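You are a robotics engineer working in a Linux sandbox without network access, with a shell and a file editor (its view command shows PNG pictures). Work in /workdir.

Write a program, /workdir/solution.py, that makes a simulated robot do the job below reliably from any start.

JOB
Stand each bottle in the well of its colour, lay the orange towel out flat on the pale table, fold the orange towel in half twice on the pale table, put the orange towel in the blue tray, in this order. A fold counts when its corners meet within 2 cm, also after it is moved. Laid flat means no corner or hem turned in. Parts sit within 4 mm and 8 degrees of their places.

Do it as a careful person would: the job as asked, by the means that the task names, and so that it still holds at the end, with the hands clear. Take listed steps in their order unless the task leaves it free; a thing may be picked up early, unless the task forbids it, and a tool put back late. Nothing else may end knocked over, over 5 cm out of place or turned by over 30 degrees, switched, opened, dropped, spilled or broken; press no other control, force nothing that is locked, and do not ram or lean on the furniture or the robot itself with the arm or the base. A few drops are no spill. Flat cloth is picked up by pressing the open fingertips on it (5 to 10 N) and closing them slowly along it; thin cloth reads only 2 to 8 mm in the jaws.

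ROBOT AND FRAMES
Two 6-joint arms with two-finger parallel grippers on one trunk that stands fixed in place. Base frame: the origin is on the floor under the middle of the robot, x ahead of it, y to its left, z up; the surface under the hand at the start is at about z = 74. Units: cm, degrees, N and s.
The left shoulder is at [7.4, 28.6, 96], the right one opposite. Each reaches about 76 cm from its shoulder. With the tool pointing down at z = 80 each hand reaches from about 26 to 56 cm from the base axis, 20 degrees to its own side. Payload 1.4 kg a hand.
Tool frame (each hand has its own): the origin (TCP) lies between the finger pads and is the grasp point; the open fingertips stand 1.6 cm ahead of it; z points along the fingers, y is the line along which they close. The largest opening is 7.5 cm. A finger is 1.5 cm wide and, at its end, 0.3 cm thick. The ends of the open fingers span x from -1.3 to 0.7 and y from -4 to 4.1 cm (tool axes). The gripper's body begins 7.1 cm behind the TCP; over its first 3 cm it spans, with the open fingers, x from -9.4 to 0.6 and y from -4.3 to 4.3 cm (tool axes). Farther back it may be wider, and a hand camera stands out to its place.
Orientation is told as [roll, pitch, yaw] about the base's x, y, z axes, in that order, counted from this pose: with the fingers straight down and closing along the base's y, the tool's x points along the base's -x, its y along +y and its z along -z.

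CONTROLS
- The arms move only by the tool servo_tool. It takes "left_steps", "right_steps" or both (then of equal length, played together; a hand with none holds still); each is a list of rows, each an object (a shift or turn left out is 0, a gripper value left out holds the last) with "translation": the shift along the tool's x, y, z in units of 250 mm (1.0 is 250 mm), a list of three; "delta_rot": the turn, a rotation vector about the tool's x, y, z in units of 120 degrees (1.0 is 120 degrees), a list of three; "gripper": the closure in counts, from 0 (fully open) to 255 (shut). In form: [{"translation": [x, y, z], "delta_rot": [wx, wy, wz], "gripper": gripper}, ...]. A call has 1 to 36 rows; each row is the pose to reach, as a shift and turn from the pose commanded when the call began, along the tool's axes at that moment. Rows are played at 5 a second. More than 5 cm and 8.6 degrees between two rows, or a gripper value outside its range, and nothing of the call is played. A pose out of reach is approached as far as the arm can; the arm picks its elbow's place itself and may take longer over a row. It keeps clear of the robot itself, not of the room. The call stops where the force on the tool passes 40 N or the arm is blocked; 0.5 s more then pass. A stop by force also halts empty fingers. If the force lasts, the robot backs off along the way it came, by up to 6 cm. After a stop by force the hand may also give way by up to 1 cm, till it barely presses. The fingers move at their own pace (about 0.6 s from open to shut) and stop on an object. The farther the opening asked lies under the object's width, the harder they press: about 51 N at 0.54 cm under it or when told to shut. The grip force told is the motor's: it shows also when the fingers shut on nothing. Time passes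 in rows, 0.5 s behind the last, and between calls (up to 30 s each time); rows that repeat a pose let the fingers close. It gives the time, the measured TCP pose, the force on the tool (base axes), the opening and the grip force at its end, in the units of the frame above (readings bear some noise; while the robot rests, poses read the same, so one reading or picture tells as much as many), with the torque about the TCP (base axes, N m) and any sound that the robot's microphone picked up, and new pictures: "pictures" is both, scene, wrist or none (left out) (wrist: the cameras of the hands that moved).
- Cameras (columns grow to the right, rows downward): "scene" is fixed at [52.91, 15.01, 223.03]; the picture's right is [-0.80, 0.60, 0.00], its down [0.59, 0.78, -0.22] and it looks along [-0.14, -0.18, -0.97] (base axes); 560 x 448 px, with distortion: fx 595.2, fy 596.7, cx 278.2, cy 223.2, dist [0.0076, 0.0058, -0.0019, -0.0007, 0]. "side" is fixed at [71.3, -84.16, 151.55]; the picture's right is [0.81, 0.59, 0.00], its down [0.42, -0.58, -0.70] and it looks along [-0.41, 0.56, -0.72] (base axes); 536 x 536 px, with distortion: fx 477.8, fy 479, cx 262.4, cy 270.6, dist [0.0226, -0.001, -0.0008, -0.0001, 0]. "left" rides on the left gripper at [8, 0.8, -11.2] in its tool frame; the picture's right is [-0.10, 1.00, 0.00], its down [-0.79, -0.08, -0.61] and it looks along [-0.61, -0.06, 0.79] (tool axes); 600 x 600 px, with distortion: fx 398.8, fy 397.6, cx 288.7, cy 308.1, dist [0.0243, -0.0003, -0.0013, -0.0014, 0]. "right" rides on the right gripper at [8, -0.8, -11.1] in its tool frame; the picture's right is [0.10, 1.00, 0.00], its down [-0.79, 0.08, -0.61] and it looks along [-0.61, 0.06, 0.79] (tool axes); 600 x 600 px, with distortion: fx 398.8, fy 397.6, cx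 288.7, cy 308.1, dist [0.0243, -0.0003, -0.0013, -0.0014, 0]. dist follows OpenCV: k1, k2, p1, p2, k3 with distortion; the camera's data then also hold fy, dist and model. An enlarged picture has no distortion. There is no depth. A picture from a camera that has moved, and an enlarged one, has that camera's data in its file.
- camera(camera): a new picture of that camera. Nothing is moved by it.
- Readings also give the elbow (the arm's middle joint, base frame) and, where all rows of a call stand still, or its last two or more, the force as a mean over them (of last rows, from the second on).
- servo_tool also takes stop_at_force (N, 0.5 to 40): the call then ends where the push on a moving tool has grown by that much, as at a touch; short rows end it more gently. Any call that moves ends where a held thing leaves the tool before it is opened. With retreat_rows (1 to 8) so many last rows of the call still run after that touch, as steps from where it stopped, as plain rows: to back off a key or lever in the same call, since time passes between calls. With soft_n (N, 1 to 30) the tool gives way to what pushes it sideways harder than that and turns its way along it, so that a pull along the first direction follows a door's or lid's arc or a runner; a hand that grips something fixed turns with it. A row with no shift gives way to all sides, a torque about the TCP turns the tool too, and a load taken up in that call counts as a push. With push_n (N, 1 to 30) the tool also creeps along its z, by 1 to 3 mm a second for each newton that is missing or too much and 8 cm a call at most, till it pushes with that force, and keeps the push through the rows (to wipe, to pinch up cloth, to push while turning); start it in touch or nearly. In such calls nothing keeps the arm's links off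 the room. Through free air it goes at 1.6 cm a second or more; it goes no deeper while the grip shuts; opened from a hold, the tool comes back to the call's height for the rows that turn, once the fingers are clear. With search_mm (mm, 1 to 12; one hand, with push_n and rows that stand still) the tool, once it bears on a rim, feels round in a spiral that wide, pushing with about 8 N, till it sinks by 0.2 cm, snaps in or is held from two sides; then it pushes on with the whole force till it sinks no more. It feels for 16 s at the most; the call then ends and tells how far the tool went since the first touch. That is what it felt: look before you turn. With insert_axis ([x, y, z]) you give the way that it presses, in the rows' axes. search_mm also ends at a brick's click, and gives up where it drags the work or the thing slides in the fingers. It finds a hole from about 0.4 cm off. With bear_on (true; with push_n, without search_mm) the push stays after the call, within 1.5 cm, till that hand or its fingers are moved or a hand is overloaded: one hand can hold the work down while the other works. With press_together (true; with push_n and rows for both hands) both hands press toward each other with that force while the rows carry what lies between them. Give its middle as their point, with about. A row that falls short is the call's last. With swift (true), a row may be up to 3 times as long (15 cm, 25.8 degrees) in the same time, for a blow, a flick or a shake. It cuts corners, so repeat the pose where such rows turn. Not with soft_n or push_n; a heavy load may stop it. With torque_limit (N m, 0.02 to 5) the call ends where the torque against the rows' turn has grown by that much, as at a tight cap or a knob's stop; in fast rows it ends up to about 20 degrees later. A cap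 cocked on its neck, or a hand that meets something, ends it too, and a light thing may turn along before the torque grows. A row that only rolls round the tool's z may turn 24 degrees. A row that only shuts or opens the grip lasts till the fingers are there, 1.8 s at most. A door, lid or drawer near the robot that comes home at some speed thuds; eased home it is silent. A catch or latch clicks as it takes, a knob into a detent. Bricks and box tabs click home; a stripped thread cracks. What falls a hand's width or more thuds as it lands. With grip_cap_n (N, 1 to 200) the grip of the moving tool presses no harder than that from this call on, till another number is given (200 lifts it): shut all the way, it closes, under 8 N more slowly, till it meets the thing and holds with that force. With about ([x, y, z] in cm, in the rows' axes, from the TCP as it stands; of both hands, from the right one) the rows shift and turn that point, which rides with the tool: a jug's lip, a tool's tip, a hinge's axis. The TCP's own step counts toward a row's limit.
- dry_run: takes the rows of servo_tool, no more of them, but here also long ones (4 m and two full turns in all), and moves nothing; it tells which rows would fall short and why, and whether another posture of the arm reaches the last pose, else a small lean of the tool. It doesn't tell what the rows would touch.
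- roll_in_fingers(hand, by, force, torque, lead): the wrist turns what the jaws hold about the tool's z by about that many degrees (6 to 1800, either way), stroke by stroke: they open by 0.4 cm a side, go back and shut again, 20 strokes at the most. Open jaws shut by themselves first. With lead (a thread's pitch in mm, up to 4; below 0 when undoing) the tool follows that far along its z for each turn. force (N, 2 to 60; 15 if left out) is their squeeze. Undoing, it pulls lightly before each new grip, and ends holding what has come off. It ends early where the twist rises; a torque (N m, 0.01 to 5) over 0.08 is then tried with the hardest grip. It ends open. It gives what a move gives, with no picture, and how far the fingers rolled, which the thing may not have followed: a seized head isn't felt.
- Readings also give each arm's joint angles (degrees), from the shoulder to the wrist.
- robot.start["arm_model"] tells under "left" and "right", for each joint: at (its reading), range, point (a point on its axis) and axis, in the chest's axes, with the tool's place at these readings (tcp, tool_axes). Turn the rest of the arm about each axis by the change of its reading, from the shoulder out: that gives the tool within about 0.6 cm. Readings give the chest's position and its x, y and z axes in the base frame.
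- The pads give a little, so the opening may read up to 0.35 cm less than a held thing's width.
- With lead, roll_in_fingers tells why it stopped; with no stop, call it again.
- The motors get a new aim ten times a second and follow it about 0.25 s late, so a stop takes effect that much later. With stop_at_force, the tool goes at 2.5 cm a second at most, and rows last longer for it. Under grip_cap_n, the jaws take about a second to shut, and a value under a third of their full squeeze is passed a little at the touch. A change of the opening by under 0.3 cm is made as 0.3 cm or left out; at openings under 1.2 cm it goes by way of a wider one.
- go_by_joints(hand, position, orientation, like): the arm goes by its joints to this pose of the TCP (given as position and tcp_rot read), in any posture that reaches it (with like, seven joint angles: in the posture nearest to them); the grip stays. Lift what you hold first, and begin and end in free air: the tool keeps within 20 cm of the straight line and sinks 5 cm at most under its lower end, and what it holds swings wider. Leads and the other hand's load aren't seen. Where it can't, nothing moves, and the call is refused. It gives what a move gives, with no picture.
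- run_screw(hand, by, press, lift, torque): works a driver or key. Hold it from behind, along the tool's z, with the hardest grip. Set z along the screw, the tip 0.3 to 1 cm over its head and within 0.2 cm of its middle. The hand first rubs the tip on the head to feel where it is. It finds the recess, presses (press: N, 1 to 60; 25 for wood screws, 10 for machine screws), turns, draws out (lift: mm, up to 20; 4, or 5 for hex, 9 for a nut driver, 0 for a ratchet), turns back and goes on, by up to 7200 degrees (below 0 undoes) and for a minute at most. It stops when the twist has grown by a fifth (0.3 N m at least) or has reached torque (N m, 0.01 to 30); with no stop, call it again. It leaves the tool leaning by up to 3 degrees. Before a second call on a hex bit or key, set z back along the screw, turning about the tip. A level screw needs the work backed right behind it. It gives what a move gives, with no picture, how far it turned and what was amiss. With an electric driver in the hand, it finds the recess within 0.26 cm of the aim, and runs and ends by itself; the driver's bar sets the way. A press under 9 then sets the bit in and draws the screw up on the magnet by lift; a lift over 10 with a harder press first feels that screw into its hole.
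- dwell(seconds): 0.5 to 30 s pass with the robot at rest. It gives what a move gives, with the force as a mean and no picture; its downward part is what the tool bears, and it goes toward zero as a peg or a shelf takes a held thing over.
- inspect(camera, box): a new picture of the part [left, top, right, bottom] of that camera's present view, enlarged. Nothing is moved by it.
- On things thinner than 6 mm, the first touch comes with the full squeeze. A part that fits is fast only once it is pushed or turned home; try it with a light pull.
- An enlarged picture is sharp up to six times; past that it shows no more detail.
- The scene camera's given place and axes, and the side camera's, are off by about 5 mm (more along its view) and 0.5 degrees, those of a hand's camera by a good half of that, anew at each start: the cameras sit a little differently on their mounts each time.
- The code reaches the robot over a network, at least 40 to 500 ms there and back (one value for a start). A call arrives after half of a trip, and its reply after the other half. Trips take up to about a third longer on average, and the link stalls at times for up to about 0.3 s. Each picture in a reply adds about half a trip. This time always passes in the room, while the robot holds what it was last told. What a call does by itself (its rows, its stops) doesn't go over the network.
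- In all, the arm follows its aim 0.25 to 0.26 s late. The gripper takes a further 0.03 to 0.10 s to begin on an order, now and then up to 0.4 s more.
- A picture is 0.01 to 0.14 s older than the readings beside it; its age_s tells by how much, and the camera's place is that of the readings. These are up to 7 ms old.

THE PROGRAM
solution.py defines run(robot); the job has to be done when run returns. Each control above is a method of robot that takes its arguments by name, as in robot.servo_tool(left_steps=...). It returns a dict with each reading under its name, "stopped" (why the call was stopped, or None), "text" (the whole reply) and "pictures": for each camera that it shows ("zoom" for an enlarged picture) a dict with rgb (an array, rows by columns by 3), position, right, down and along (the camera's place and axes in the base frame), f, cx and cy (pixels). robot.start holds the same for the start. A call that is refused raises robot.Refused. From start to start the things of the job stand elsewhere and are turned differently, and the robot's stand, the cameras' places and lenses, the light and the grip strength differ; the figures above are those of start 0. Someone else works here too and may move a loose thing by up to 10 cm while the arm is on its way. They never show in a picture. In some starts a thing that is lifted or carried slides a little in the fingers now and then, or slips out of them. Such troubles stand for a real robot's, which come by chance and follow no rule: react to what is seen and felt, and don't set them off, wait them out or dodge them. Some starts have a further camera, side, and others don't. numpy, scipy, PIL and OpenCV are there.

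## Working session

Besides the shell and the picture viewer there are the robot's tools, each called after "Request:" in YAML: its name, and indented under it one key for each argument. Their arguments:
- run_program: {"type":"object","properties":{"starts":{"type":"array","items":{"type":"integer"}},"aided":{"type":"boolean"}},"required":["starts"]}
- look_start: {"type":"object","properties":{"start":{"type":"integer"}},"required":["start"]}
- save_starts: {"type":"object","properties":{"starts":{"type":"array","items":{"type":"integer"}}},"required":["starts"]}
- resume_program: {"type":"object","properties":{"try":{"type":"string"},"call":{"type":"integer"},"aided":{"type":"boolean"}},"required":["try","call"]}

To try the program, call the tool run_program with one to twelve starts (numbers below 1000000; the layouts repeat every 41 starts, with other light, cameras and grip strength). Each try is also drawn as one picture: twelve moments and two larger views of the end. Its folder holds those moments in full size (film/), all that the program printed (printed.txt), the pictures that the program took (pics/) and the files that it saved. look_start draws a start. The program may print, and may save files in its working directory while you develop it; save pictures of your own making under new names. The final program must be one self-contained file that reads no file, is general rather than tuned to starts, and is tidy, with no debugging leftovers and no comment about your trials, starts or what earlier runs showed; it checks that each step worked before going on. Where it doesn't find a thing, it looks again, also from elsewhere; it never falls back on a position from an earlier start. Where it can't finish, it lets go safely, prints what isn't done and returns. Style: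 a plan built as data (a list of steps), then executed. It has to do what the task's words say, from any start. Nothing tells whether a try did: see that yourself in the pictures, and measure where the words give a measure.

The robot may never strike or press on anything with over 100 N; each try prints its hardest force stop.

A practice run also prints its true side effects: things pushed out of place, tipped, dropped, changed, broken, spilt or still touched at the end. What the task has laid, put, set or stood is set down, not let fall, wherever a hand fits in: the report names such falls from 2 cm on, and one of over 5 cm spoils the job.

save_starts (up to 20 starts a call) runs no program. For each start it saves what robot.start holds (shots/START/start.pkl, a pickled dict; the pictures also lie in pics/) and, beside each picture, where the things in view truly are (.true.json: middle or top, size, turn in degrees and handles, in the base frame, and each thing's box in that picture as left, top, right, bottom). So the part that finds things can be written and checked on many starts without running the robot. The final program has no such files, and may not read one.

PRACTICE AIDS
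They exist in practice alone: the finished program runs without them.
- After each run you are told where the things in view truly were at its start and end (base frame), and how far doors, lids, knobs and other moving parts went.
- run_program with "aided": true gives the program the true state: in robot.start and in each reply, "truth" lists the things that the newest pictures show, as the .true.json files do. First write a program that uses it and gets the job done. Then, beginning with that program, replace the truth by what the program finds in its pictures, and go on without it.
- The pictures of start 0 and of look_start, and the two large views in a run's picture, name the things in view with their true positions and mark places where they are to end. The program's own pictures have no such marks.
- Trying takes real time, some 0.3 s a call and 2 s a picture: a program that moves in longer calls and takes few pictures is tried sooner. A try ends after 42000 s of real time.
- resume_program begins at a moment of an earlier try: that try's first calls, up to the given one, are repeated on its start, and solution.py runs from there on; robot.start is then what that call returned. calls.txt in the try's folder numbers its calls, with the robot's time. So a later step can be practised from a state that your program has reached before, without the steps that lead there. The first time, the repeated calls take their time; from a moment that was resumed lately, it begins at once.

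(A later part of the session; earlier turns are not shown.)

```bash
cd /workdir && cp -r src src_bak076 && for s in 1 10 2 13 3 9 11 6 4 12 5 7; do echo "== $s"; grep "MEASURED\|TOP\|STEP\|TROUBLE" runs/076_start$s/log.txt | sed 's/np.float64//g' | awk '/STEP lay/{n++; if(p!="lay")printf "%s %s lay\n",$1,$2; p="lay"; next} /TOP/{if(p=="lay"||p=="")next} /STEP (cal|find|make)/{next} /STEP/{p="x"} {print}' | cut -c1-130; done
```

```text
== 1
[27 37s] lay
[86 189s] STEP fold the towel in half 1
[104 226s] MEASURED 1 [-0.05  0.01] [ 0.17 -1.36] 1.37
[104 226s] TOP 0.95 [0.25 0.34] [0.03 1.21] [0.08 0.19] 2 1.37
[104 226s] STEP turn the halved towel 1
[113 251s] TOP 0.96 [0.08 0.73] [0.07 1.16] [0.12 0.12] 2 1.37
[113 251s] STEP fold the towel in half again 1
[131 286s] MEASURED 2 [-0.05  0.01] [0.35 0.71] [ 0.19 -1.02] 1.74
[131 286s] TOP 0.89 [0.05 1.58] [0.17 0.22] [0.33 1.23] 4 1.74
[131 286s] STEP put the towel in the tray 1
[150 326s] TOP 0.96 [0.12 1.51] [ 0.23 -0.13] [0.69 0.37] 4 1.74
== 10
[26 30s] lay
[85 184s] STEP fold the towel in half 1
[103 219s] MEASURED 1 [-0.86  0.77] [ 0.09 -2.23] 2.23
[103 219s] TOP 0.92 [1.11 0.06] [0.14 2.08] [0.15 0.09] 2 2.23
[103 219s] lay
[198 448s] STEP fold the towel in half 2
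[216 483s] MEASURED 1 [-0.39  0.67] [ 0.3  -1.45] 1.48
[216 483s] TOP 0.95 [0.59 0.13] [0.26 1.3 ] [0.19 0.09] 2 1.48
[216 483s] STEP turn the halved towel 1
[225 506s] TOP 0.96 [0.54 0.16] [-0.02  1.28] [0.08 0.18] 2 1.48
[225 506s] STEP fold the towel in half again 1
[244 541s] MEASURED 2 [-0.39  0.67] [0.06 0.67] [-0.24  0.06] 0.78
[244 541s] TOP 0.46 [0.43 0.46] [0.43 2.89] [0.72 0.09] 4 0.78
[244 541s] lay
[249 553s] TROUBLE the right hand holds no cloth 
[261 574s] TROUBLE the right hand holds no cloth 
== 2
[27 31s] lay
[122 250s] TROUBLE the towel's corners are out of reach 
[136 271s] TROUBLE the towel's corners are out of reach 
[141 276s] TROUBLE the towel's corners are out of reach 
[230 475s] TROUBLE the towel's corners are out of reach 
[262 536s] STEP fold the towel in half 1
[282 574s] MEASURED 1 [-1.36  1.9 ] [ 0.31 -2.86] 2.88
[282 574s] TOP 0.9 [1.56 0.24] [-0.08  2.71] [0.19 0.56] 2 2.88
[282 574s] lay
== 13
[27 31s] lay
[85 172s] STEP fold the towel in half 1
[103 208s] MEASURED 1 [ 0.06 -0.14] [ 0.43 -1.99] 2.04
[103 208s] TOP 0.95 [0.14 0.22] [0.06 1.84] [0.03 0.12] 2 2.04
[103 208s] lay
[161 346s] STEP fold the towel in half 2
[179 386s] MEASURED 1 [ 0.27 -0.04] [ 0.35 -0.51] 2.02
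[179 386s] TOP 0.98 [0.08 0.06] [0.03 0.36] [0.02 0.08] 2 2.02
[179 386s] lay
[273 614s] STEP fold the towel in half 3
[291 652s] MEASURED 1 [-0.67  0.76] [ 1.81 -2.46] 3.05
[291 652s] TOP 0.93 [0.87 0.07] [-0.43  2.31] [0.04 0.12] 2 3.05
[291 652s] lay
== 3
[27 34s] lay
[54 91s] TROUBLE the hanging towel's end is out of reach 
[207 486s] TROUBLE no short edge of the towel came to hand 
== 9
[27 38s] lay
[153 372s] TROUBLE the towel's corners are out of reach 
[203 484s] STEP fold the towel in half 1
[221 522s] MEASURED 1 [-0.71  1.77] [ 0.73 -1.47] 1.9
[221 522s] TOP 0.95 [0.91 0.15] [-0.01  1.32] [0.1  0.29] 2 1.9
[221 522s] lay
[245 589s] TROUBLE no tip of the towel is in reach 
== 11
[27 34s] lay
[86 182s] STEP fold the towel in half 1
[104 218s] MEASURED 1 [0.   1.56] [ 0.82 -2.3 ] 2.44
[104 218s] TOP 0.95 [0.2  0.27] [0.18 2.15] [0.05 0.19] 2 2.44
[104 218s] lay
[234 546s] TROUBLE no short edge of the towel came to hand 
== 6
[37 48s] lay
[96 192s] STEP fold the towel in half 1
[114 227s] MEASURED 1 [-1.   1.1] [ 0.02 -2.57] 2.57
[114 227s] TOP 0.91 [1.38 0.1 ] [0.18 2.42] [0.11 0.29] 2 2.57
[114 227s] lay
[173 364s] STEP fold the towel in half 2
[191 401s] MEASURED 1 [-0.69  1.1 ] [ 0.41 -1.99] 2.03
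[191 401s] TOP 0.95 [0.89 0.16] [0.21 1.84] [0.14 0.21] 2 2.03
[191 401s] lay
== 4
[27 31s] lay
[86 175s] STEP fold the towel in half 1
[104 211s] MEASURED 1 [-0.43  1.52] [ 0.59 -2.38] 2.45
[104 211s] TOP 0.93 [0.63 0.2 ] [-0.03  2.23] [0.11 0.13] 2 2.45
[104 211s] lay
== 12
[37 56s] lay
[163 366s] STEP fold the towel in half 1
[181 407s] MEASURED 1 [-0.64  0.94] [ 0.06 -2.45] 2.45
[181 407s] TOP 0.92 [1.26 0.15] [0.14 2.31] [0.09 0.29] 2 2.45
[181 407s] lay
[283 662s] STEP fold the towel in half 2
[301 702s] MEASURED 1 [-0.01  0.87] [ 1.26 -1.83] 2.22
[301 702s] TOP 0.97 [0.26 0.12] [0.01 1.68] [0.13 0.24] 2 2.22
[301 702s] lay
== 5
[37 57s] lay
[79 174s] TROUBLE the towel's corners are out of reach 
[111 251s] STEP fold the towel in half 1
[129 290s] MEASURED 1 [-0.33  1.13] [ 0.64 -2.59] 2.66
[129 290s] TOP 0.93 [0.53 0.13] [-0.07  2.44] [0.05 0.21] 2 2.66
[129 290s] lay
[266 653s] STEP fold the towel in half 2
[284 692s] MEASURED 1 [-0.36  1.21] [ 1.11 -2.55] 2.78
[284 692s] TOP 0.94 [0.84 0.17] [-0.62  2.4 ] [0.18 0.2 ] 2 2.78
[284 692s] lay
== 7
[26 31s] lay
[85 190s] STEP fold the towel in half 1
[103 227s] MEASURED 1 [-0.01  0.46] [ 0.07 -1.6 ] 1.6
[103 227s] TOP 0.93 [0.21 0.19] [0.17 1.54] [0.12 0.3 ] 2 1.6
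[103 227s] STEP turn the halved towel 1
[112 251s] TOP 0.95 [0.04 0.15] [0.01 1.3 ] [0.14 0.26] 2 1.6
[112 251s] STEP fold the towel in half again 1
[120 269s] TROUBLE a layer of the towel was left behind 
[126 276s] TOP 0.97 [0.16 0.19] [-0.02  0.41] [0.15 0.25] 2 1.6
[126 276s] STEP fold the towel in half again 2
[144 311s] MEASURED 2 [-0.01  0.46] [-0.41  1.48] [-0.48 -0.53] 2.02
[144 311s] TOP 0.86 [0.22 1.87] [0.19 0.22] [0.17 1.43] 4 2.02
[144 311s] lay
[203 464s] STEP fold the towel in half 2
[221 501s] MEASURED 1 [-0.54  0.7 ] [ 0.08 -1.95] 1.95
[221 501s] TOP 0.94 [0.74 0.16] [0.12 1.87] [0.31 0.36] 2 1.95
[221 501s] STEP turn the halved towel 2
[230 524s] TOP 0.95 [0.55 0.17] [0.02 1.62] [0.08 0.22] 2 1.95
[230 524s] STEP fold the towel in half again 3
[238 542s] TROUBLE a layer of the towel was left behind 
[244 550s] TOP 0.96 [0.75 0.18] [0.1 0.7] [0.09 0.19] 2 1.95
[244 550s] STEP fold the towel in half again 4
[262 584s] MEASURED 2 [-0.54  0.7 ] [-0.44  1.47] [-0.52 -0.6 ] 2.07
[262 584s] TOP 0.85 [0.31 1.92] [0.19 0.17] [0.18 1.97] 4 2.07
[262 584s] lay
```

```bash
cd /workdir && python3 dev/f12.py 076 | grep -v "lay the" | cut -c1-210
```

```text
076_start1
    [104 226s]  fold the  L [-0.2 -0.1  2.1] R [ 0.4  1.3  1.1] wid 29.6 28.2 sides [ 29.5  22.2  29.3  22.0] rag 0.67  | layers [0.62 0.4] [[ 4.29 -2.61  0.78] [4.24 2.7  0.64]] | far edge [ 56.66 -15.14  74. 
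    [113 251s]  turn the  L [-0.2 -0.0  2.0] R [ 0.2  1.2  1.1] wid 29.6 28.4 sides [ 21.9  29.2  22.1  29.3] rag 0.74 
    [131 286s]  fold the  [-0.0  0.4  0.6] [ 0.0  1.4  1.1] [ 0.0 -0.3  2.4]  12 0.4 34 1.7 23 1.0 14 0.3 |1.4 0.7 sides [ 22.2  15.8  22.3  13.9] rag 0.52  | layers [0.75 0.82] [[ 4.48 -2.38  1.31] [4.43 1.98 
    [150 326s]  put the t [ 0.9  1.0  0.6] [ 0.9  1.7  1.2] [ 1.8 -0.1  2.1]  12 1.3 34 2.0 23 0.7 14 1.8 |1.9 1.4 sides [ 15.2  21.1  14.6  21.8] rag 0.94  | layers 1.21 [ 5.43 -3.16  3.3 ]
076_start10
    [103 219s]  fold the  L [-1.1  0.8  2.3] R [ 0.1  2.3  1.2] wid 29.5 28.0 sides [ 29.6  22.5  30.3  21.3] rag 1.16  | layers [0.61 0.41] [[ 4.32 -2.7   0.73] [4.11 2.51 0.61]] | far edge [ 56.43 -12.56  74.
    [216 483s]  fold the  L [-0.4  0.8  2.2] R [ 0.6  1.8  0.9] wid 29.5 28.5 sides [ 29.5  22.2  30.2  21.7] rag 0.86  | layers [0.41 0.41] [[ 4.26 -2.68  0.93] [4.22 2.71 0.7 ]] | far edge [ 55.79 -11.88  74.
    [225 506s]  turn the  L [-0.4  0.9  2.2] R [ 0.6  1.7  0.9] wid 29.6 28.8 sides [ 21.6  29.9  21.4  29.8] rag 0.78 
    [244 541s]  fold the  L [-0.4  0.8  1.2] R [-0.6 23.0  1.7] wid 22.4 0.3 sides [ 21.9  15.4  22.1  13.8] rag 4.67  | layers [0.96 0.7] [[ 4.6  -2.42  1.24] [4.59 2.07 1.43]] | far edge [55.62 -9.78 74.  ] [
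076_start11
    [104 218s]  fold the  L [-0.2  0.7  2.4] R [ 1.0  2.2  1.6] wid 29.5 28.0 sides [ 29.8  21.6  30.2  21.8] rag 1.14  | layers [0.46 0.38] [[ 4.19 -2.42  0.79] [4.25 3.   0.54]] | far edge [ 55.81 -12.82  74.
076_start12
    [181 407s]  fold the  L [-1.2  1.3  2.0] R [ 0.4  2.3  1.1] wid 28.8 27.8 sides [ 29.8  22.1  29.9  21.3] rag 1.35  | layers [0.41 0.41] [[ 4.37 -2.68  0.9 ] [4.12 2.83 0.82]] | far edge [ 57.62 -17.54  74.
    [301 702s]  fold the  L [-0.3  1.2  1.1] R [ 1.5  2.0  0.6] wid 29.7 28.9 sides [ 30.0  21.3  30.4  22.1] rag 1.58  | layers [0.4 0.38] [[ 4.1  -2.68  0.84] [4.28 2.63 0.54]] | far edge [ 56.18 -16.26  74. 
076_start13
    [103 208s]  fold the  L [-0.2 -0.2  1.6] R [ 0.5  2.0  0.9] wid 29.5 27.3 sides [ 29.6  22.1  29.1  22.3] rag 0.61  | layers [0.63 0.42] [[ 4.27 -2.58  0.86] [4.2  2.68 0.71]] | far edge [ 56.99 -13.19  74.
    [179 386s]  fold the  L [ 0.2 -0.1  1.2] R [ 0.3  0.5  1.2] wid 29.8 29.2 sides [ 29.6  22.4  29.5  22.4] rag 0.37  | layers [0.39 0.75] [[ 4.34 -2.74  0.86] [4.24 2.6  0.69]] | far edge [ 57.16 -16.89  74.
    [291 652s]  fold the  L [-1.0  0.3  2.4] R [ 1.5  2.6  0.4] wid 29.5 27.4 sides [ 29.5  20.9  29.3  21.9] rag 1.5  | layers [0.54 0.42] [[ 4.33 -2.63  0.87] [4.16 2.91 0.76]] | far edge [ 55.91 -15.68  74. 
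076_start2
    [282 574s]  fold the  L [-1.7  1.4  1.7] R [ 0.5  2.7  0.9] wid 29.2 28.0 sides [ 29.8  21.9  30.6  19.9] rag 1.58  | layers [0.3 0.42] [[ 4.25 -2.72  0.86] [4.23 2.85 0.73]] | far edge [ 58.12 -19.06  74. 
076_start3
076_start4
    [104 211s]  fold the  L [-0.8  1.2  2.0] R [ 0.6  2.5  1.0] wid 29.6 28.4 sides [ 29.4  21.9  31.0  21.1] rag 1.07  | layers [0.42 0.41] [[ 4.34 -2.28  0.83] [4.13 2.64 0.6 ]] | far edge [ 56.05 -12.03  74.
076_start5
    [129 290s]  fold the  L [-0.6  0.8  2.4] R [ 0.8  2.5  1.0] wid 29.7 28.1 sides [ 28.9  21.7  30.7  21.8] rag 0.89  | layers [0.4 0.4] [[ 4.31 -2.67  0.87] [4.29 2.86 0.67]] | far edge [ 58.01 -16.7   74.  
    [284 692s]  fold the  L [-1.0  0.6  2.8] R [ 1.1  2.8  1.1] wid 29.9 27.8 sides [ 29.4  21.3  30.8  21.6] rag 1.26  | layers [0.4 0.4] [[ 4.38 -2.61  0.86] [3.98 2.75 0.76]] | far edge [ 56.32 -18.28  74.  
076_start6
    [114 227s]  fold the  L [-1.2  1.1  1.9] R [ 0.5  2.7  1.3] wid 29.5 28.0 sides [ 29.7  22.4  29.5  22.4] rag 1.45  | layers [0.4 0.56] [[ 4.24 -2.67  0.85] [4.36 2.77 0.69]] | far edge [57.42 -6.92 74.  ] 
    [191 401s]  fold the  L [-0.7  1.3  1.6] R [ 0.8  2.0  0.8] wid 29.9 29.2 sides [ 29.9  22.1  31.0  21.7] rag 0.96  | layers [0.6 0.4] [[ 4.47 -2.54  0.8 ] [4.33 2.59 0.61]] | far edge [55.91 -8.07 74.  ] [
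076_start7
    [103 227s]  fold the  L [ 0.0  0.4  1.9] R [ 0.4  1.5  0.9] wid 29.5 28.4 sides [ 29.1  22.8  29.6  21.6] rag 0.51  | layers [0.58 0.38] [[ 4.25 -2.54  0.84] [4.3  2.63 0.68]] | far edge [ 56.58 -12.04  74.
    [112 251s]  turn the  L [ 0.0  0.5  1.9] R [ 0.3  1.4  0.9] wid 29.5 28.6 sides [ 21.5  29.6  21.6  29.6] rag 0.78 
    [126 276s]  fold the  L [-0.3  0.7  1.9] R [ 0.1  0.8  1.7] wid 28.8 28.7 sides [ 21.4  29.2  21.8  28.9] rag 0.99  | layers [0.62 0.4] [[ 4.58 -2.42  1.09] [4.49 1.97 1.27]] | TROUBLE a layer of the towel 
    [144 311s]  fold the  [-0.1  0.9  0.7] [-0.2  1.6  1.2] [-0.2 -0.2  2.7]  12 0.9 34 1.8 23 0.7 14 0.3 |1.6 1.1 sides [ 22.1  15.8  21.8  13.6] rag 0.64  | layers [0.61 0.68] [[ 4.45 -2.7   1.5 ] [4.75 1.84 
    [221 501s]  fold the  L [-0.5  0.6  1.9] R [ 0.4  2.0  1.4] wid 29.6 28.2 sides [ 29.0  22.6  29.9  21.1] rag 0.82  | layers [0.42 0.38] [[ 4.35 -2.66  0.68] [4.36 3.06 0.65]] | far edge [ 56.88 -13.19  74.
    [230 524s]  turn the  L [-0.6  0.7  1.9] R [ 0.2  1.7  1.5] wid 29.5 28.5 sides [ 21.7  29.7  21.3  29.6] rag 0.74 
    [244 550s]  fold the  L [-0.8  0.7  1.9] R [-0.1  1.3  2.2] wid 28.9 28.3 sides [ 21.7  28.8  22.3  28.6] rag 1.17  | layers [0.73 0.4] [[ 4.76 -2.24  1.48] [4.59 1.9  1.26]] | TROUBLE a layer of the towel 
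    [262 584s]  fold the  [-0.5  0.9  0.6] [-0.2  1.5  1.1] [-0.3 -0.2  2.0]  12 1.0 34 1.7 23 0.7 14 0.4 |1.5 1.1 sides [ 22.2  15.7  22.0  13.8] rag 0.62  | layers [0.74 0.66] [[ 4.63 -2.31  1.38] [4.76 1.83 
076_start9
    [221 522s]  fold the  L [-0.6  1.0  0.5] R [ 0.7  1.5  1.6] wid 29.4 28.9 sides [ 29.8  22.2  30.6  21.1] rag 0.95  | layers [0.44 0.59] [[ 4.3  -2.64  0.91] [4.28 2.64 0.56]] | far edge [ 56.41 -18.09  74.
```

```bash
cd /workdir && python3 dev/f12.py 072 073 074 075 | grep "^0\|fold the  L" | grep -v "TROUBLE" | cut -c1-190 | awk '/^0/{n=$1" "$2" "$3" "$4" "$5;next}{print n,$0}' | sed 's/fold the//; s/sides.*layers//; s/| far.*//' | cut -c1-170; grep -h "dragged" runs/076_start*/log.txt | grep "), array" | sed 's/array//g' | head -40
```

```text
072_start10 {'bite': 2.0, 'high': 12,     [387 764s]    L [ 0.0  1.6  2.4] R [ 1.3  2.2  0.7] wid 29.2 28.6  [0.55 0.32] [[ 3.19 -2.33  0.26] [3.02 4.01 0.28]] 
072_start11 {'bite': 2.0, 'high': 12,     [240 444s]    L [ 0.1  1.8  1.7] R [ 1.6  2.3  1.4] wid 29.2 28.8  [0.41 0.41] [[ 4.04 -2.35 -0.05] [4.29 4.22 0.41]] 
072_start13 {'bite': 2.0, 'high': 12,     [426 795s]    L [-0.7  1.3  1.2] R [ 1.6  1.6  1.0] wid 29.0 28.8  [0.39 0.42] [[ 3.19 -3.26  0.84] [2.83 3.42 0.48]] 
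072_start3 {'bite': 2.0, 'high': 12,     [470 941s]    L [-0.2  1.1  2.3] R [ 1.1  2.5  0.8] wid 29.7 28.3  [0.42 0.59] [[ 4.49 -3.43  0.49] [3.91 3.05 0.18]] 
072_start6 {'bite': 2.0, 'high': 12,     [240 406s]    L [-0.2  1.6  1.4] R [ 1.3  2.5  1.0] wid 29.5 28.6  [0.36 0.4] [[ 3.15 -2.11  0.53] [3.53 3.73 0.8 ]] 
075_start1         [311 579s]    L [ 1.6 -0.1  1.0] R [ 0.5  2.1  1.6] wid 29.2 27.1  [0.52 0.42] [[ 5.01 -2.1   0.47] [4.63 3.9  0.17]] 
075_start10         [243 426s]    L [-5.6  0.1  2.8] R [-5.7  1.1  2.4] wid 29.7 28.7  [0.72 0.58] [[ 4.74 -2.48  0.38] [4.92 3.26 0.33]] 
075_start11         [190 326s]    L [-5.1  0.6  3.7] R [-4.3  1.7  1.3] wid 29.1 27.9  [0.41 0.38] [[ 5.01 -2.13 -0.08] [4.52 4.05 0.4 ]] 
075_start12         [313 619s]    L [-0.0  0.1  1.2] R [ 0.3  0.9  1.9] wid 29.5 28.7  [0.4 0.43] [[ 4.73 -2.2   0.34] [4.46 3.34 0.42]] 
075_start13         [276 461s]    L [-0.4 -0.4  1.8] R [ 0.9  2.5  0.7] wid 29.6 26.7  [0.3 0.48] [[ 4.89 -2.1   0.73] [4.92 3.59 0.6 ]] 
075_start3         [252 470s]    L [ 1.1  0.3  1.6] R [-0.0  1.7  0.8] wid 29.2 27.9  [0.46 0.8] [[ 4.78 -3.81  0.48] [4.72 2.6  0.03]] 
075_start4         [254 406s]    L [-5.5  0.8  1.9] R [-6.4  1.1  1.7] wid 29.4 29.1  [0.75 0.42] [[ 4.94 -2.43  0.58] [4.63 3.39 0.24]] 
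075_start5         [318 609s]    L [-0.1 -0.4  1.8] R [-0.8 -0.1  1.5] wid 29.2 28.9  [0.4 0.56] [[ 4.76 -2.48  0.94] [5.1  3.42 0.34]] 
075_start6         [294 471s]    L [-5.8 -0.3  1.6] R [-3.0  2.0  4.4] wid 29.4 27.2  [0.7 0.56] [[ 5.09 -3.3   0.69] [4.31 3.12 0.53]] 
075_start6         [480 908s]    L [-5.5  0.9  1.4] R [-6.7  0.6  1.5] wid 28.9 29.2  [0.42 0.42] [[ 4.74 -2.94  0.58] [4.91 3.44 0.69]] 
075_start7         [379 737s]    L [ 0.4  1.0  1.8] R [-1.6  1.6  0.9] wid 29.4 28.9  [0.64 0.38] [[ 4.7  -2.45  0.25] [4.99 3.36 0.49]] 
075_start9         [274 528s]    L [ 0.3 -0.6  1.3] R [ 0.2  0.3  1.8] wid 29.5 28.6  [0.44 0.73] [[ 4.69 -2.41  0.88] [4.47 3.66 0.29]] 
[75 162s] dragged [([-0.7 , -0.16, -0.27]), ([-0.55,  0.11, -0.68])]
[93 205s] dragged [([-0.53,  0.17, -0.35]), ([-0.49,  1.05, -0.38])]
[120 268s] dragged [([-0.2 , -0.35, -0.54]), ([-0.38,  1.54, -0.54])]
[74 156s] dragged [([-0.68,  0.1 , -0.34]), ([-0.73,  0.39, -0.73])]
[92 199s] dragged [([-0.33,  0.09, -0.36]), ([-0.47,  1.01, -0.41])]
[151 334s] dragged [([-0.69, -0.71, -0.48]), ([-0.87,  0.32, -0.57])]
[169 380s] dragged [([-0.89, -0.48, -0.3 ]), ([-1.12,  0.96, -0.43])]
[187 420s] dragged [([-0.63, -0.36, -0.44]), ([-0.8 ,  0.26, -0.69])]
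[205 463s] dragged [([-0.29, -0.28, -0.46]), ([-0.57,  0.93, -0.55])]
[233 524s] dragged [([-0.25, -0.44, -0.47]), ([-0.21,  0.56, -0.65])]
[75 155s] dragged [([-0.63,  0.02, -0.6 ]), ([-0.86,  0.3 , -0.33])]
[93 196s] dragged [([-0.19, -0.06, -0.76]), ([-0.66,  1.08, -0.19])]
[116 255s] dragged [([-0.45,  0.11, -0.  ]), ([-0.56,  0.11, -0.81])]
[134 299s] dragged [([-0.37,  0.04,  0.03]), ([-0.72,  0.28, -0.47])]
[152 339s] dragged [([-0.6 ,  0.13, -0.01]), ([-0.7 , -0.01, -0.37])]
[170 384s] dragged [([-0.37,  0.04, -0.14]), ([-0.25,  0.7 , -0.39])]
[236 549s] dragged [([-0.46, -0.11,  0.03]), ([-0.48, -0.23, -0.61])]
[254 592s] dragged [([-0.53, -0.08,  0.05]), ([-1.07,  1.26, -0.04])]
[272 633s] dragged [([-0.53, -0.02, -0.14]), ([-0.7 , -0.07, -0.38])]
[290 680s] dragged [([-0.46, -0.37,  0.  ]), ([-0.55,  0.61, -0.21])]
[74 146s] dragged [([-0.72, -0.1 , -0.03]), ([ 0.02, -0.8 , -0.26])]
[92 187s] dragged [([-0.34,  0.15, -0.16]), ([-0.6 ,  1.03, -0.35])]
[150 320s] dragged [([-0.66,  0.17, -0.16]), ([-0.65,  0.2 , -0.63])]
[168 363s] dragged [([-0.57, -0.48, -0.06]), ([-0.52,  0.59, -0.28])]
[226 507s] dragged [([-0.56,  0.27, -0.19]), ([-0.53,  0.14, -0.68])]
[244 548s] dragged [([-0.82, -0.01, -0.14]), ([-0.83,  0.34, -0.45])]
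[262 588s] dragged [([-0.65,  0.19, -0.17]), ([-0.41, -0.24, -0.39])]
[280 630s] dragged [([-0.37, -0.99,  0.05]), ([-0.74, -0.79, -0.49])]
[75 145s] dragged [([-0.48, -0.01, -0.24]), ([-0.03, -0.64, -0.5 ])]
[93 187s] dragged [([-0.68,  0.23, -0.37]), ([-0.91,  0.87, -0.37])]
[111 225s] dragged [([-0.42,  0.15, -0.24]), ([-0.5 , -0.19, -0.64])]
[251 511s] dragged [([-0.43,  0.43, -0.24]), ([-0.54, -0.15, -0.62])]
[269 551s] dragged [([-0.5 , -0.89, -0.1 ]), ([-0.67, -0.08, -0.51])]
[75 148s] dragged [([-0.66, -0.31, -0.2 ]), ([-0.61, -0.09, -0.27])]
[93 190s] dragged [([-0.38, -0.3 , -0.1 ]), ([-0.36,  1.05, -0.32])]
[100 222s] dragged [([-0.83, -0.53, -0.11]), ([-0.44, -0.18, -0.48])]
[118 268s] dragged [([-0.11, -0.5 , -0.12]), ([-0.51,  1.13, -0.5 ])]
[219 534s] dragged [([-0.72, -0.33, -0.26]), ([-0.43, -0.17, -0.61])]
[237 580s] dragged [([-0.91, -0.83, -0.02]), ([-0.73,  0.38, -0.61])]
[255 624s] dragged [([-0.61, -0.65, -0.11]), ([ 0.61, -0.97, -0.2 ])]
```

```bash
cd /workdir && sed -n '/STEP fold the towel in half 1/,/MEASURED/p' runs/076_start6/log.txt | sed 's/np.float64//g; s/array//g' | cut -c1-230; ls runs | tail -60 | tr '\n' ' '
```

```text
[96 192s] STEP fold the towel in half 1
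[96 192s] in reach 1 0.85
[96 192s] take corners 0.85 {'left': ((-92.0), ([ 0.05, -0.11, -0.99])), 'right': ((-91.0), ([ 0.06,  0.21, -0.98]))}
[97 196s]    mv l tip [26.25  5.32 89.1 ] err [ 0.04 -0.19  0.17] 0.56 F [-0.1 -0.1  1.9] w 6.2   
[97 196s]    mv r tip [ 25.26 -17.65  88.86] err [-0.24  0.28 -0.05] 0.43 F [ 1.8 -0.1  1.2] w 6.22   
[98 197s]    mv l tip [26.17  5.21 79.67] err [-0.05 -0.3   0.22] 0.5 F [ 0.  -0.2  1.3] w 6.2   
[98 197s]    mv r tip [ 25.44 -17.64  79.7 ] err [-0.06  0.29  0.21] 0.52 F [0.1 1.3 1.3] w 6.22   
[99 197s] confirm left 2.5 73 0
[99 197s] confirm left -2.5 73 0
[100 197s] confirm right 2.5 73 0
[100 197s] confirm right -2.5 73 0
[101 199s]    mv l tip [26.26  5.51 74.7 ] err [0.05 0.01 0.25] 0.45 F [-1.6 -0.2  2.2] w 6.2   
[101 199s]    mv r tip [ 25.68 -17.84  74.6 ] err [0.18 0.07 0.11] 0.69 F [-1.1 -0.2  1.3] w 6.22   
[102 203s]    mv l tip [28.95  5.69 74.68] err [-0.34  0.15  0.38] 1.34 F [-3.3  0.1  9.6] w 0.42 {'push_n': 6, 'insert_axis': [0.10438521064158733, -0.05233595624294382, 0.9931589376748555]}  
[103 207s]    mv r tip [ 28.22 -17.2   74.55] err [-0.36  0.6   0.18] 2.43 F [-3.1 -0.5  9.3] w 0.6 {'push_n': 6, 'insert_axis': [-0.20762675507137576, -0.05233595624294382, 0.9768070834421028]}  
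[103 207s] dragged [([-0.39,  0.13, -0.17]), ([-0.54,  1.03, -0.14])]
[104 208s]    mv l tip [29.32  5.46 77.8 ] err [ 0.34 -0.23 -0.38] 0.58 F [ 0.9 -0.3 -1.3] w 0.4   
[104 208s]    mv r tip [ 28.56 -17.61  77.64] err [ 0.34 -0.39 -0.42] 0.49 F [ 0.5 -0.2 -1.5] w 0.56   
[104 208s] layers [0.4, 0.56] [([ 4.24, -2.67,  0.85]), ([4.36, 2.77, 0.69])]
[104 208s]   carry [('l', ([29.32,  5.52, 83.  ]), ([0., 0., 0.])), ('r', ([ 28.55, -17.67,  83.  ]), ([0., 0., 0.]))] 0.07
[104 208s]   carry [('l', ([25.82,  5.63, 94.  ]), ([0., 0., 0.])), ('r', ([ 25.06, -17.55,  94.  ]), ([0., 0., 0.]))] 0.3
[105 211s]    mv l tip [26.04  5.65 93.9 ] err [ 0.24 -0.   -0.1 ] 0.26 F [ 0.1  0.5 -1.3] w 0.4   
[105 211s]    mv r tip [ 25.02 -17.44  94.01] err [-0.04  0.15  0.02] 0.53 F [-1.  -0.5 -1. ] w 0.56   
[106 211s] far edge [57.42 -6.92 74.  ] [-12.35  -0.87   0.  ] -0.65
[106 211s]   carry [('l', ([35.59,  7.18, 90.  ]), ([0., 0., 0.])), ('r', ([ 34.13, -15.97,  90.  ]), ([0., 0., 0.]))] 0.3
[106 211s]   carry [('l', ([44.57,  6.61, 87.5 ]), ([0., 0., 0.])), ('r', ([ 43.11, -16.54,  87.5 ]), ([0., 0., 0.]))] 0.16
[106 211s]   carry [('l', ([50.56,  6.23, 80.5 ]), ([0., 0., 0.])), ('r', ([ 49.1 , -16.92,  80.5 ]), ([0., 0., 0.]))] 0.11
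[107 215s]    mv l tip [50.71  6.22 80.75] err [ 0.16 -0.03  0.27] 0.54 F [-4.7  3.5  0.3] w 0.4   
[107 215s]    mv r tip [ 48.96 -17.34  80.64] err [-0.12 -0.41  0.14] 0.72 F [-2.8  0.3 -0.2] w 0.56   
[107 215s]   carry [('l', ([53.55,  6.05, 76.  ]), ([ -1., -15.,   0.])), ('r', ([ 52.09, -17.11,  76.  ]), ([0., 0., 0.]))] 0.39
[108 217s]    mv l tip [53.18  6.2  75.77] err [-0.29  0.15 -0.25] 1.49 F [-3.   1.4  0.6] w 0.4   
[108 217s]    mv r tip [ 52.25 -17.42  76.16] err [ 0.18 -0.29  0.17] 0.79 F [-3.2 -0.2  0.9] w 0.56   
[109 218s]    mv l tip [56.02  5.85 76.89] err [ 0.13 -0.08  0.15] 0.28 F [-4.6  1.9  0.6] w 5.52   
[109 218s]    mv r tip [ 54.83 -17.51  76.36] err [ 0.28 -0.24  0.24] 0.75 F [-5.6 -0.1  0.9] w 5.52   
[110 222s]    mv l tip [60.18  5.83 80.84] err [-0.01 -0.03  0.05] 0.31 F [-4.4  2.3  0.9] w 5.52   
[110 222s]    mv r tip [ 59.16 -17.75  80.18] err [ 0.11 -0.29  0.07] 0.89 F [-5.8 -0.1  0.1] w 5.52   
[111 223s]    mv l tip [56.84  9.07 87.53] err [-0.29  0.2  -0.49] 1.51 F [ 6.2 -4.1  1. ] w 5.52   
[111 223s]    mv r tip [ 55.93 -17.87  87.8 ] err [-0.1  -0.41 -0.19] 0.61 F [3.3 0.1 0.9] w 5.52   
[112 227s]    mv l tip [19.2   7.58 97.86] err [ 0.18  0.09 -0.14] 1.5 F [ 1.9 -2.8  0.7] w 5.52   
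[112 227s]    mv r tip [ 23.27 -49.89  98.38] err [0.57 0.02 0.35] 0.46 F [ 2.1 -1.7  2. ] w 5.52   
[113 227s] tray 0.08 [ 45.75 -43.44  74.  ] 156.99
[114 227s] MEASURED 1 [-1.   1.1] [ 0.02 -2.57] 2.57
070_start11 070_start12 070_start13 070_start2 070_start3 070_start4 070_start5 070_start6 070_start7 070_start9 071_start1 071_start10 071_start11 071_start12 071_start13 071_start2 071_start3 071_start4 071_start5 071_start6 071_start7 071_start9 072_start1 072_start10 072_start11 072_start12 072_start13 072_start2 072_start3 072_start4 072_start5 072_start6 072_start7 072_start9 073_start11 074_start11 075_start1 075_start10 075_start11 075_start12 075_start13 075_start2 075_start3 075_start4 075_start5 075_start6 075_start7 075_start9 076_start1 076_start10 076_start11 076_start12 076_start13 076_start2 076_start3 076_start4 076_start5 076_start6 076_start7 076_start9 
```

```bash
cd /workdir && cat dev/d5.py | head -30; python3 dev/ds.py 076 | tail -3; python3 dev/d5.py fold1_076 6 330
```

```text
from d0 import *
I=[];N=[]
for d in data(sys.argv[1]):
    v=d['v'];n=LAY[d['kind']];o=find_towel(v,hid(v),n*LAYER);t=find_top(v,o,n*LAYER);H=hem_frame(o)
    g=Grid.around(H.p,19 if n<4 else 15,0.06 if n<4 else .05);im=v.from_above(v.rgb,g,74+n*LAYER)
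    px=lambda p:np.round(g.pixel(v.point(v.pixel(p),74+n*LAYER))).astype(np.int32)
    cv2.polylines(im,[px(at_height(t.points,74+n*LAYER))],True,(0,255,255),1);cv2.polylines(im,[px(at_height(o.points,74+.7*n*LAYER))],True,(255,255,255),1)
    I+=[im[::-1,::-1]];N+=[d['name']]
montage(I,int(sys.argv[2]),'/workdir/viz/a.jpg',N,int(sys.argv[3]))
```

View /workdir/viz/a.jpg

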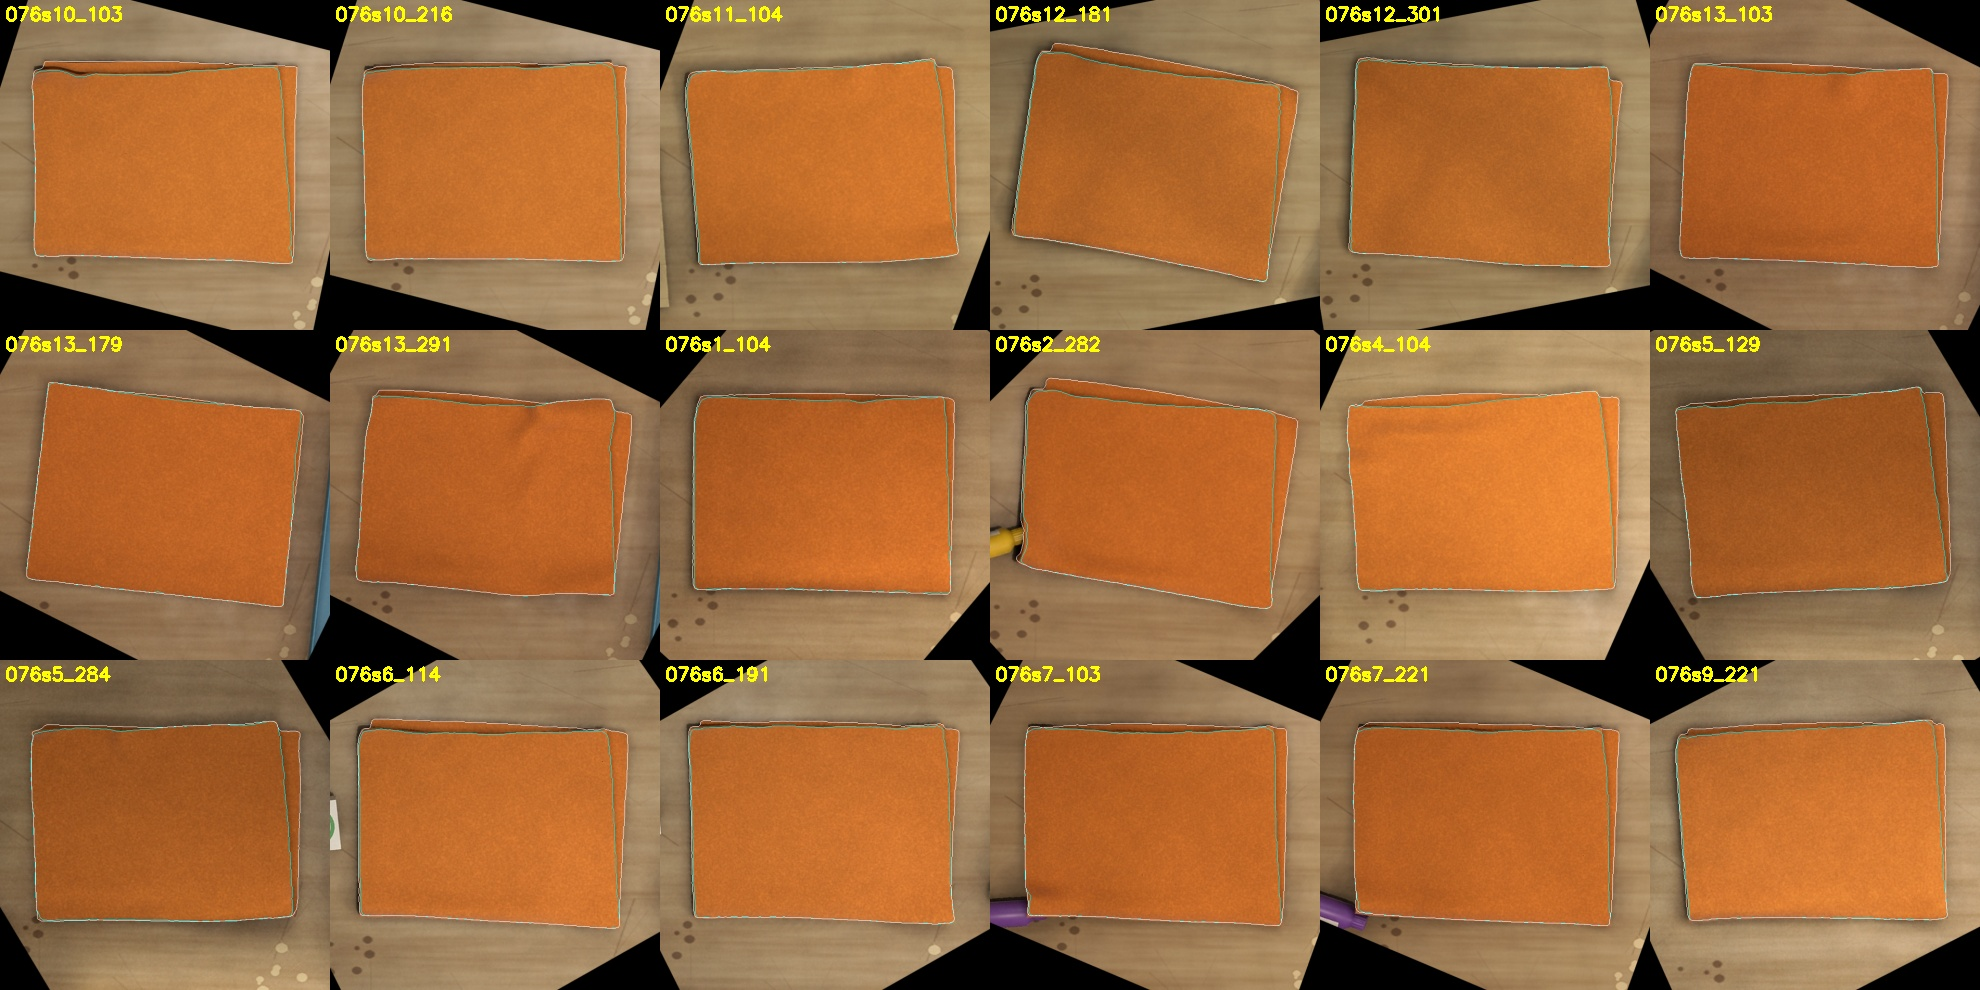

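```bash
cd /workdir && cat dev/ds.py dev/v.py; sed -n 60,140p src/p1_base.py; cat src/p3_calibrate.py | sed -n 60,150p
```

```text
#!/usr/bin/env python3
# ds.py RUNNO...: dataset of scene views of the folded towel with true corners by layer -> dev/ds/RUN_n.pkl
import sys,re,os,glob,pickle,numpy as np
os.makedirs('/workdir/dev/ds',exist_ok=True)
def true(l): return np.array(re.search(r'TRUE \[(.*?)\]',l)[1].split(),float).reshape(4,3)
for d in sorted(sum((glob.glob(f'/workdir/runs/{r}*') for r in sys.argv[1:]),[])):
    if not os.path.exists(d+'/log.txt') or not os.path.exists(d+'/views.pkl'): continue
    L=open(d+'/log.txt').read().split('\n');order=None;last=None;step='';want={};glance=None
    for i,l in enumerate(L):
        if 'STEP' in l: step=re.sub(r'^\[.*?\] STEP ','',l)
        if 'STEP lay' in l: order=None
        if '] layers' in l and 'again' not in step and 'fold' in step and last is not None:
            c=last;near=np.argsort(c[:,0])[:2];far=np.argsort(c[:,0])[2:];near=near[np.argsort(-c[near,1])];far=far[np.argsort(-c[far,1])]
            order=[far[0],near[0],near[1],far[1]]
        if '] far edge' in l: glance=int(l[1:].split()[0])
        if 'TRUE' in l:
            last=true(l)
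            if 'TOWEL area' in L[i-1]:
                kind='flat' if order is None else 'put' if 'put' in step else 'fold2' if 'again' in step else 'turn' if 'turn' in step else 'fold1'
                want[int(l[1:].split()[0])]=dict(kind=kind,corners=last[order or [0,1,2,3]],glance=glance);glance=None
    V={}
    with open(d+'/views.pkl','rb') as f:
        while True:
            try: v=pickle.load(f)
            except Exception: break
            if v['name']=='scene': V[v['n']]=v
    prev=None
    for n,w in want.items():
        if n in V:
            name='%s_%d'%(os.path.basename(d).replace('_start','s'),n)
            pickle.dump(dict(w,view=V[n],glance=V.get(w['glance']),prev=prev,name=name),open(f'/workdir/dev/ds/{w["kind"]}_{name}.pkl','wb'));prev=f'{w["kind"]}_{name}'
#!/usr/bin/env python3
# v.py run cols size first last [name]: views from views.pkl
import sys,glob,cv2
sys.path.insert(0,'/workdir/dev')
from common import *
def views(run):
    import sol
    out=[]
    with open(f'/workdir/runs/{run}/views.pkl','rb') as f:
        while True:
            try: d=pickle.load(f)
            except EOFError: break
            v=sol.View(cv2.imdecode(d['jpg'],1),d['K'],sol.Pose(*d['pose']));v.balance=d['balance'];v.n=d['n'];v.name=d['name'];v.truth=d['truth'];v.tools={h:sol.Pose(*p) for h,p in d['tools'].items()};v.openings=d['openings'];out.append(v)
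    return out
if __name__=='__main__':
    a=sys.argv;V=[v for v in views(a[1]) if int(a[4])<=v.n<=int(a[5]) and (len(a)<7 or v.name in a[6:])]
    montage([v.rgb for v in V],int(a[2]),'/workdir/viz/a.jpg',[v.n for v in V],int(a[3]));print(len(V))

def heading(degrees):
    a = np.radians(degrees)
    return np.stack([np.cos(a), np.sin(a), 0 * a], -1)


def bearing(v):
    return np.degrees(np.arctan2(v[..., 1], v[..., 0]))


def wrapped(degrees):
    return (degrees + 180) % 360 - 180


def at_height(p, z):
    p = np.asarray(p, float)
    return np.stack([p[..., 0], p[..., 1], 0 * p[..., 0] + z], -1)


def attitude(yaw, lean=0.0, side=0.0):
    """Axes of a tool turned by yaw, whose fingers lean toward yaw and to the left of that."""
    yaw, lean, side = np.broadcast_arrays(yaw, lean, side)
    return (turn_by(yaw[..., None] * UP) @ turn_by(np.stack([side, -lean, 0 * yaw], -1))
            @ FINGERS_DOWN)


def yaw_of(R):
    M = R @ FINGERS_DOWN
    return np.degrees(np.arctan2(M[..., 1, 0] - M[..., 0, 1], M[..., 0, 0] + M[..., 1, 1]))


def combinations(*values):
    return np.array(list(itertools.product(*values)), float).T


def tip_pose(tip, R):
    return Pose(np.asarray(tip, float) - R @ FINGERTIP, R)


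def frame(origin, facing):
    return Pose(np.asarray(origin, float), turn("z", facing))


def shifted(pose, by):
    return Pose(pose.p + by, pose.R)


def placed(pose, points):
    return pose.p + np.asarray(points, float) @ pose.R.T


def chosen(poses, index):
    return Pose(poses.p[index], poses.R[index])


def stacked(poses):
    return Pose(*map(np.array, zip(*poses)))


def local(pose, points):
    return (points - pose.p) @ pose.R


def circle(radius, z=0.0, count=24):
    return radius * heading(np.arange(count) * 360 / count) + z * UP


def rectangle(length, width):
    return np.array([[1, 1, 0], [-1, 1, 0], [-1, -1, 0], [1, -1, 0]]) * [length / 2, width / 2, 0]


# ---------------------------------------------------------------- arm model

def shoulder(hand):
    return np.array([6.0, 30.0 * HANDS[hand], 96.0])


def skeleton(hand, q):
    """The elbow, the forearm's end, the wrist's motor and the tool's pose at joint angles q."""
    pitch = q[..., 1] + q[..., 2] + q[..., 3] - 180
    out = heading(q[..., 0])
        if H is None or agree.sum() < max(8 + 20 * share, share * len(pairs)):
            return None
        pairs = pairs[agree[:, 0] > 0]

        def misfit(change):
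            rays = (pairs[:, 0] - view.pose.p) @ turn_by(change[3:]).T
            eye = view.pose.p + change[:3]
            miss = eye + rays * (TABLE_Z - eye[2]) / rays[:, 2:] - pairs[:, 1]
            return np.r_[miss[:, :2].ravel() / 0.04, change / [1, 1, 1, 3, 3, 3]]

        change = least_squares(misfit, np.zeros(6), loss="soft_l1").x
        view.pose = Pose(view.pose.p + change[:3], turn_by(change[3:]) @ view.pose.R)
    return view.pose


def recharted(pose, change):
    """A pose after the chart is shifted, turned and scaled (in per cent) on the table."""
    middle, R = np.array([45.0, 0.0, TABLE_Z]), turn("z", change[2])
    return Pose(middle + (pose.p - middle) @ R.T * (1 + change[3] / 100) + at_height(change, 0),
                R @ pose.R)


def fit_errors(rig, sightings):
    """Set the arms' errors from (read tool pose, seen camera pose) pairs; gives the chart's."""
    known = {hand: [stacked(poses) for poses in zip(*pairs)]
             for hand, pairs in sightings.items() if pairs}

    def misfit(values):
        terms = [values[:4] / [1.8, 1.8, 1.3, 0.6]]
        for (hand, arm), errors in zip(rig.arms.items(), values[4:].reshape(2, -1)):
            terms.append((errors - USUAL_ERRORS) / ERROR_SPREAD)
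            if hand in known:
                model = arm.camera_pose(known[hand][0], errors)
                seen = recharted(known[hand][1], values[:4])
                miss = np.c_[(seen.p - model.p) / 0.1,
                             turn_vector(seen.R @ model.R.transpose(0, 2, 1)) / 0.22]
                terms.append((miss / (1 + (norm(miss)[:, None] / 6) ** 2) ** 0.3).ravel())
        return np.concatenate(terms)

    values = np.concatenate([np.zeros(4)] + [arm.errors for arm in rig.arms.values()])
    values = least_squares(misfit, values, max_nfev=15).x
    for arm, errors in zip(rig.arms.values(), values[4:].reshape(2, -1)):
        arm.errors = errors
    dbg("calibration", [len(s) for s in sightings.values()], values[:4], "cost", np.sum(misfit(values) ** 2))  #dbg
    return values[:4]


def chart_table(rig):
    """The grain of the table as the scene camera sees it."""
    tiles = [wood_grain(rig.look_around(np.array([x, y, TABLE_Z]), 24))
             for x, y in itertools.product((38, 66), (-15, 22))]
    colours = [colour for _, _, colour in tiles if colour is not None]
    if not colours:
        raise Trouble("the table is not in the picture")
    rig.balance["scene"] = WOOD / np.mean(colours, axis=0)
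    cover = np.maximum(sum(bare.astype(int) for _, bare, _ in tiles), 1)
    return (sum(grain for grain, _, _ in tiles) / cover).astype(np.float32)


def calibrate(rig, room):
    """Find how the arms and the cameras truly lie, and the cameras' colour casts."""
    rig.travel({hand: [Pose(np.clip(arm.aim.p, [0, -30, 96], [60, 30, 130]), arm.aim.R)]
                for hand, arm in rig.arms.items()})
    clear_view(rig, Grid((26, -30), (70, 35), 6).points(), [])
    chart = chart_table(rig)
    sightings, colours = {hand: [] for hand in HANDS}, {hand: [] for hand in HANDS}
    change = np.zeros(4)
    for visit, (reach, inward, z, lean, spin) in enumerate(2 * CALIBRATION_STATIONS):
        again = visit >= len(CALIBRATION_STATIONS)
        if again and min(map(len, sightings.values())) >= 4:
            break
        approach(rig, {hand: Pose(at_height(shoulder(hand) + (reach + 2 * again)
                                            * heading(-side * inward), z),
                                  attitude(-side * inward, lean) @ turn("z", -side * spin))
                       for hand, side in HANDS.items()}, [], opening=0.0, rest=1)
        for hand, arm in rig.arms.items():
            view = rig.hand_view(hand)
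            view.pose = recharted(view.pose, -change)
            seen = locate_camera(chart, view)
            if seen is not None and norm(turn_vector(seen.R @ view.pose.R.T)) < 12:
                sightings[hand].append((arm.read, seen))
                colours[hand].append(wood_grain(view, 45)[2])
        change = fit_errors(rig, sightings)
    if min(map(len, sightings.values())) < 2:
        raise Trouble("the hand cameras could not be matched to the scene camera")
    rig.scene.pose = recharted(rig.scene.pose, change)
    for hand in HANDS:
        rig.balance[hand] = WOOD / np.median(colours[hand], axis=0)
    room.calibrated = True
```

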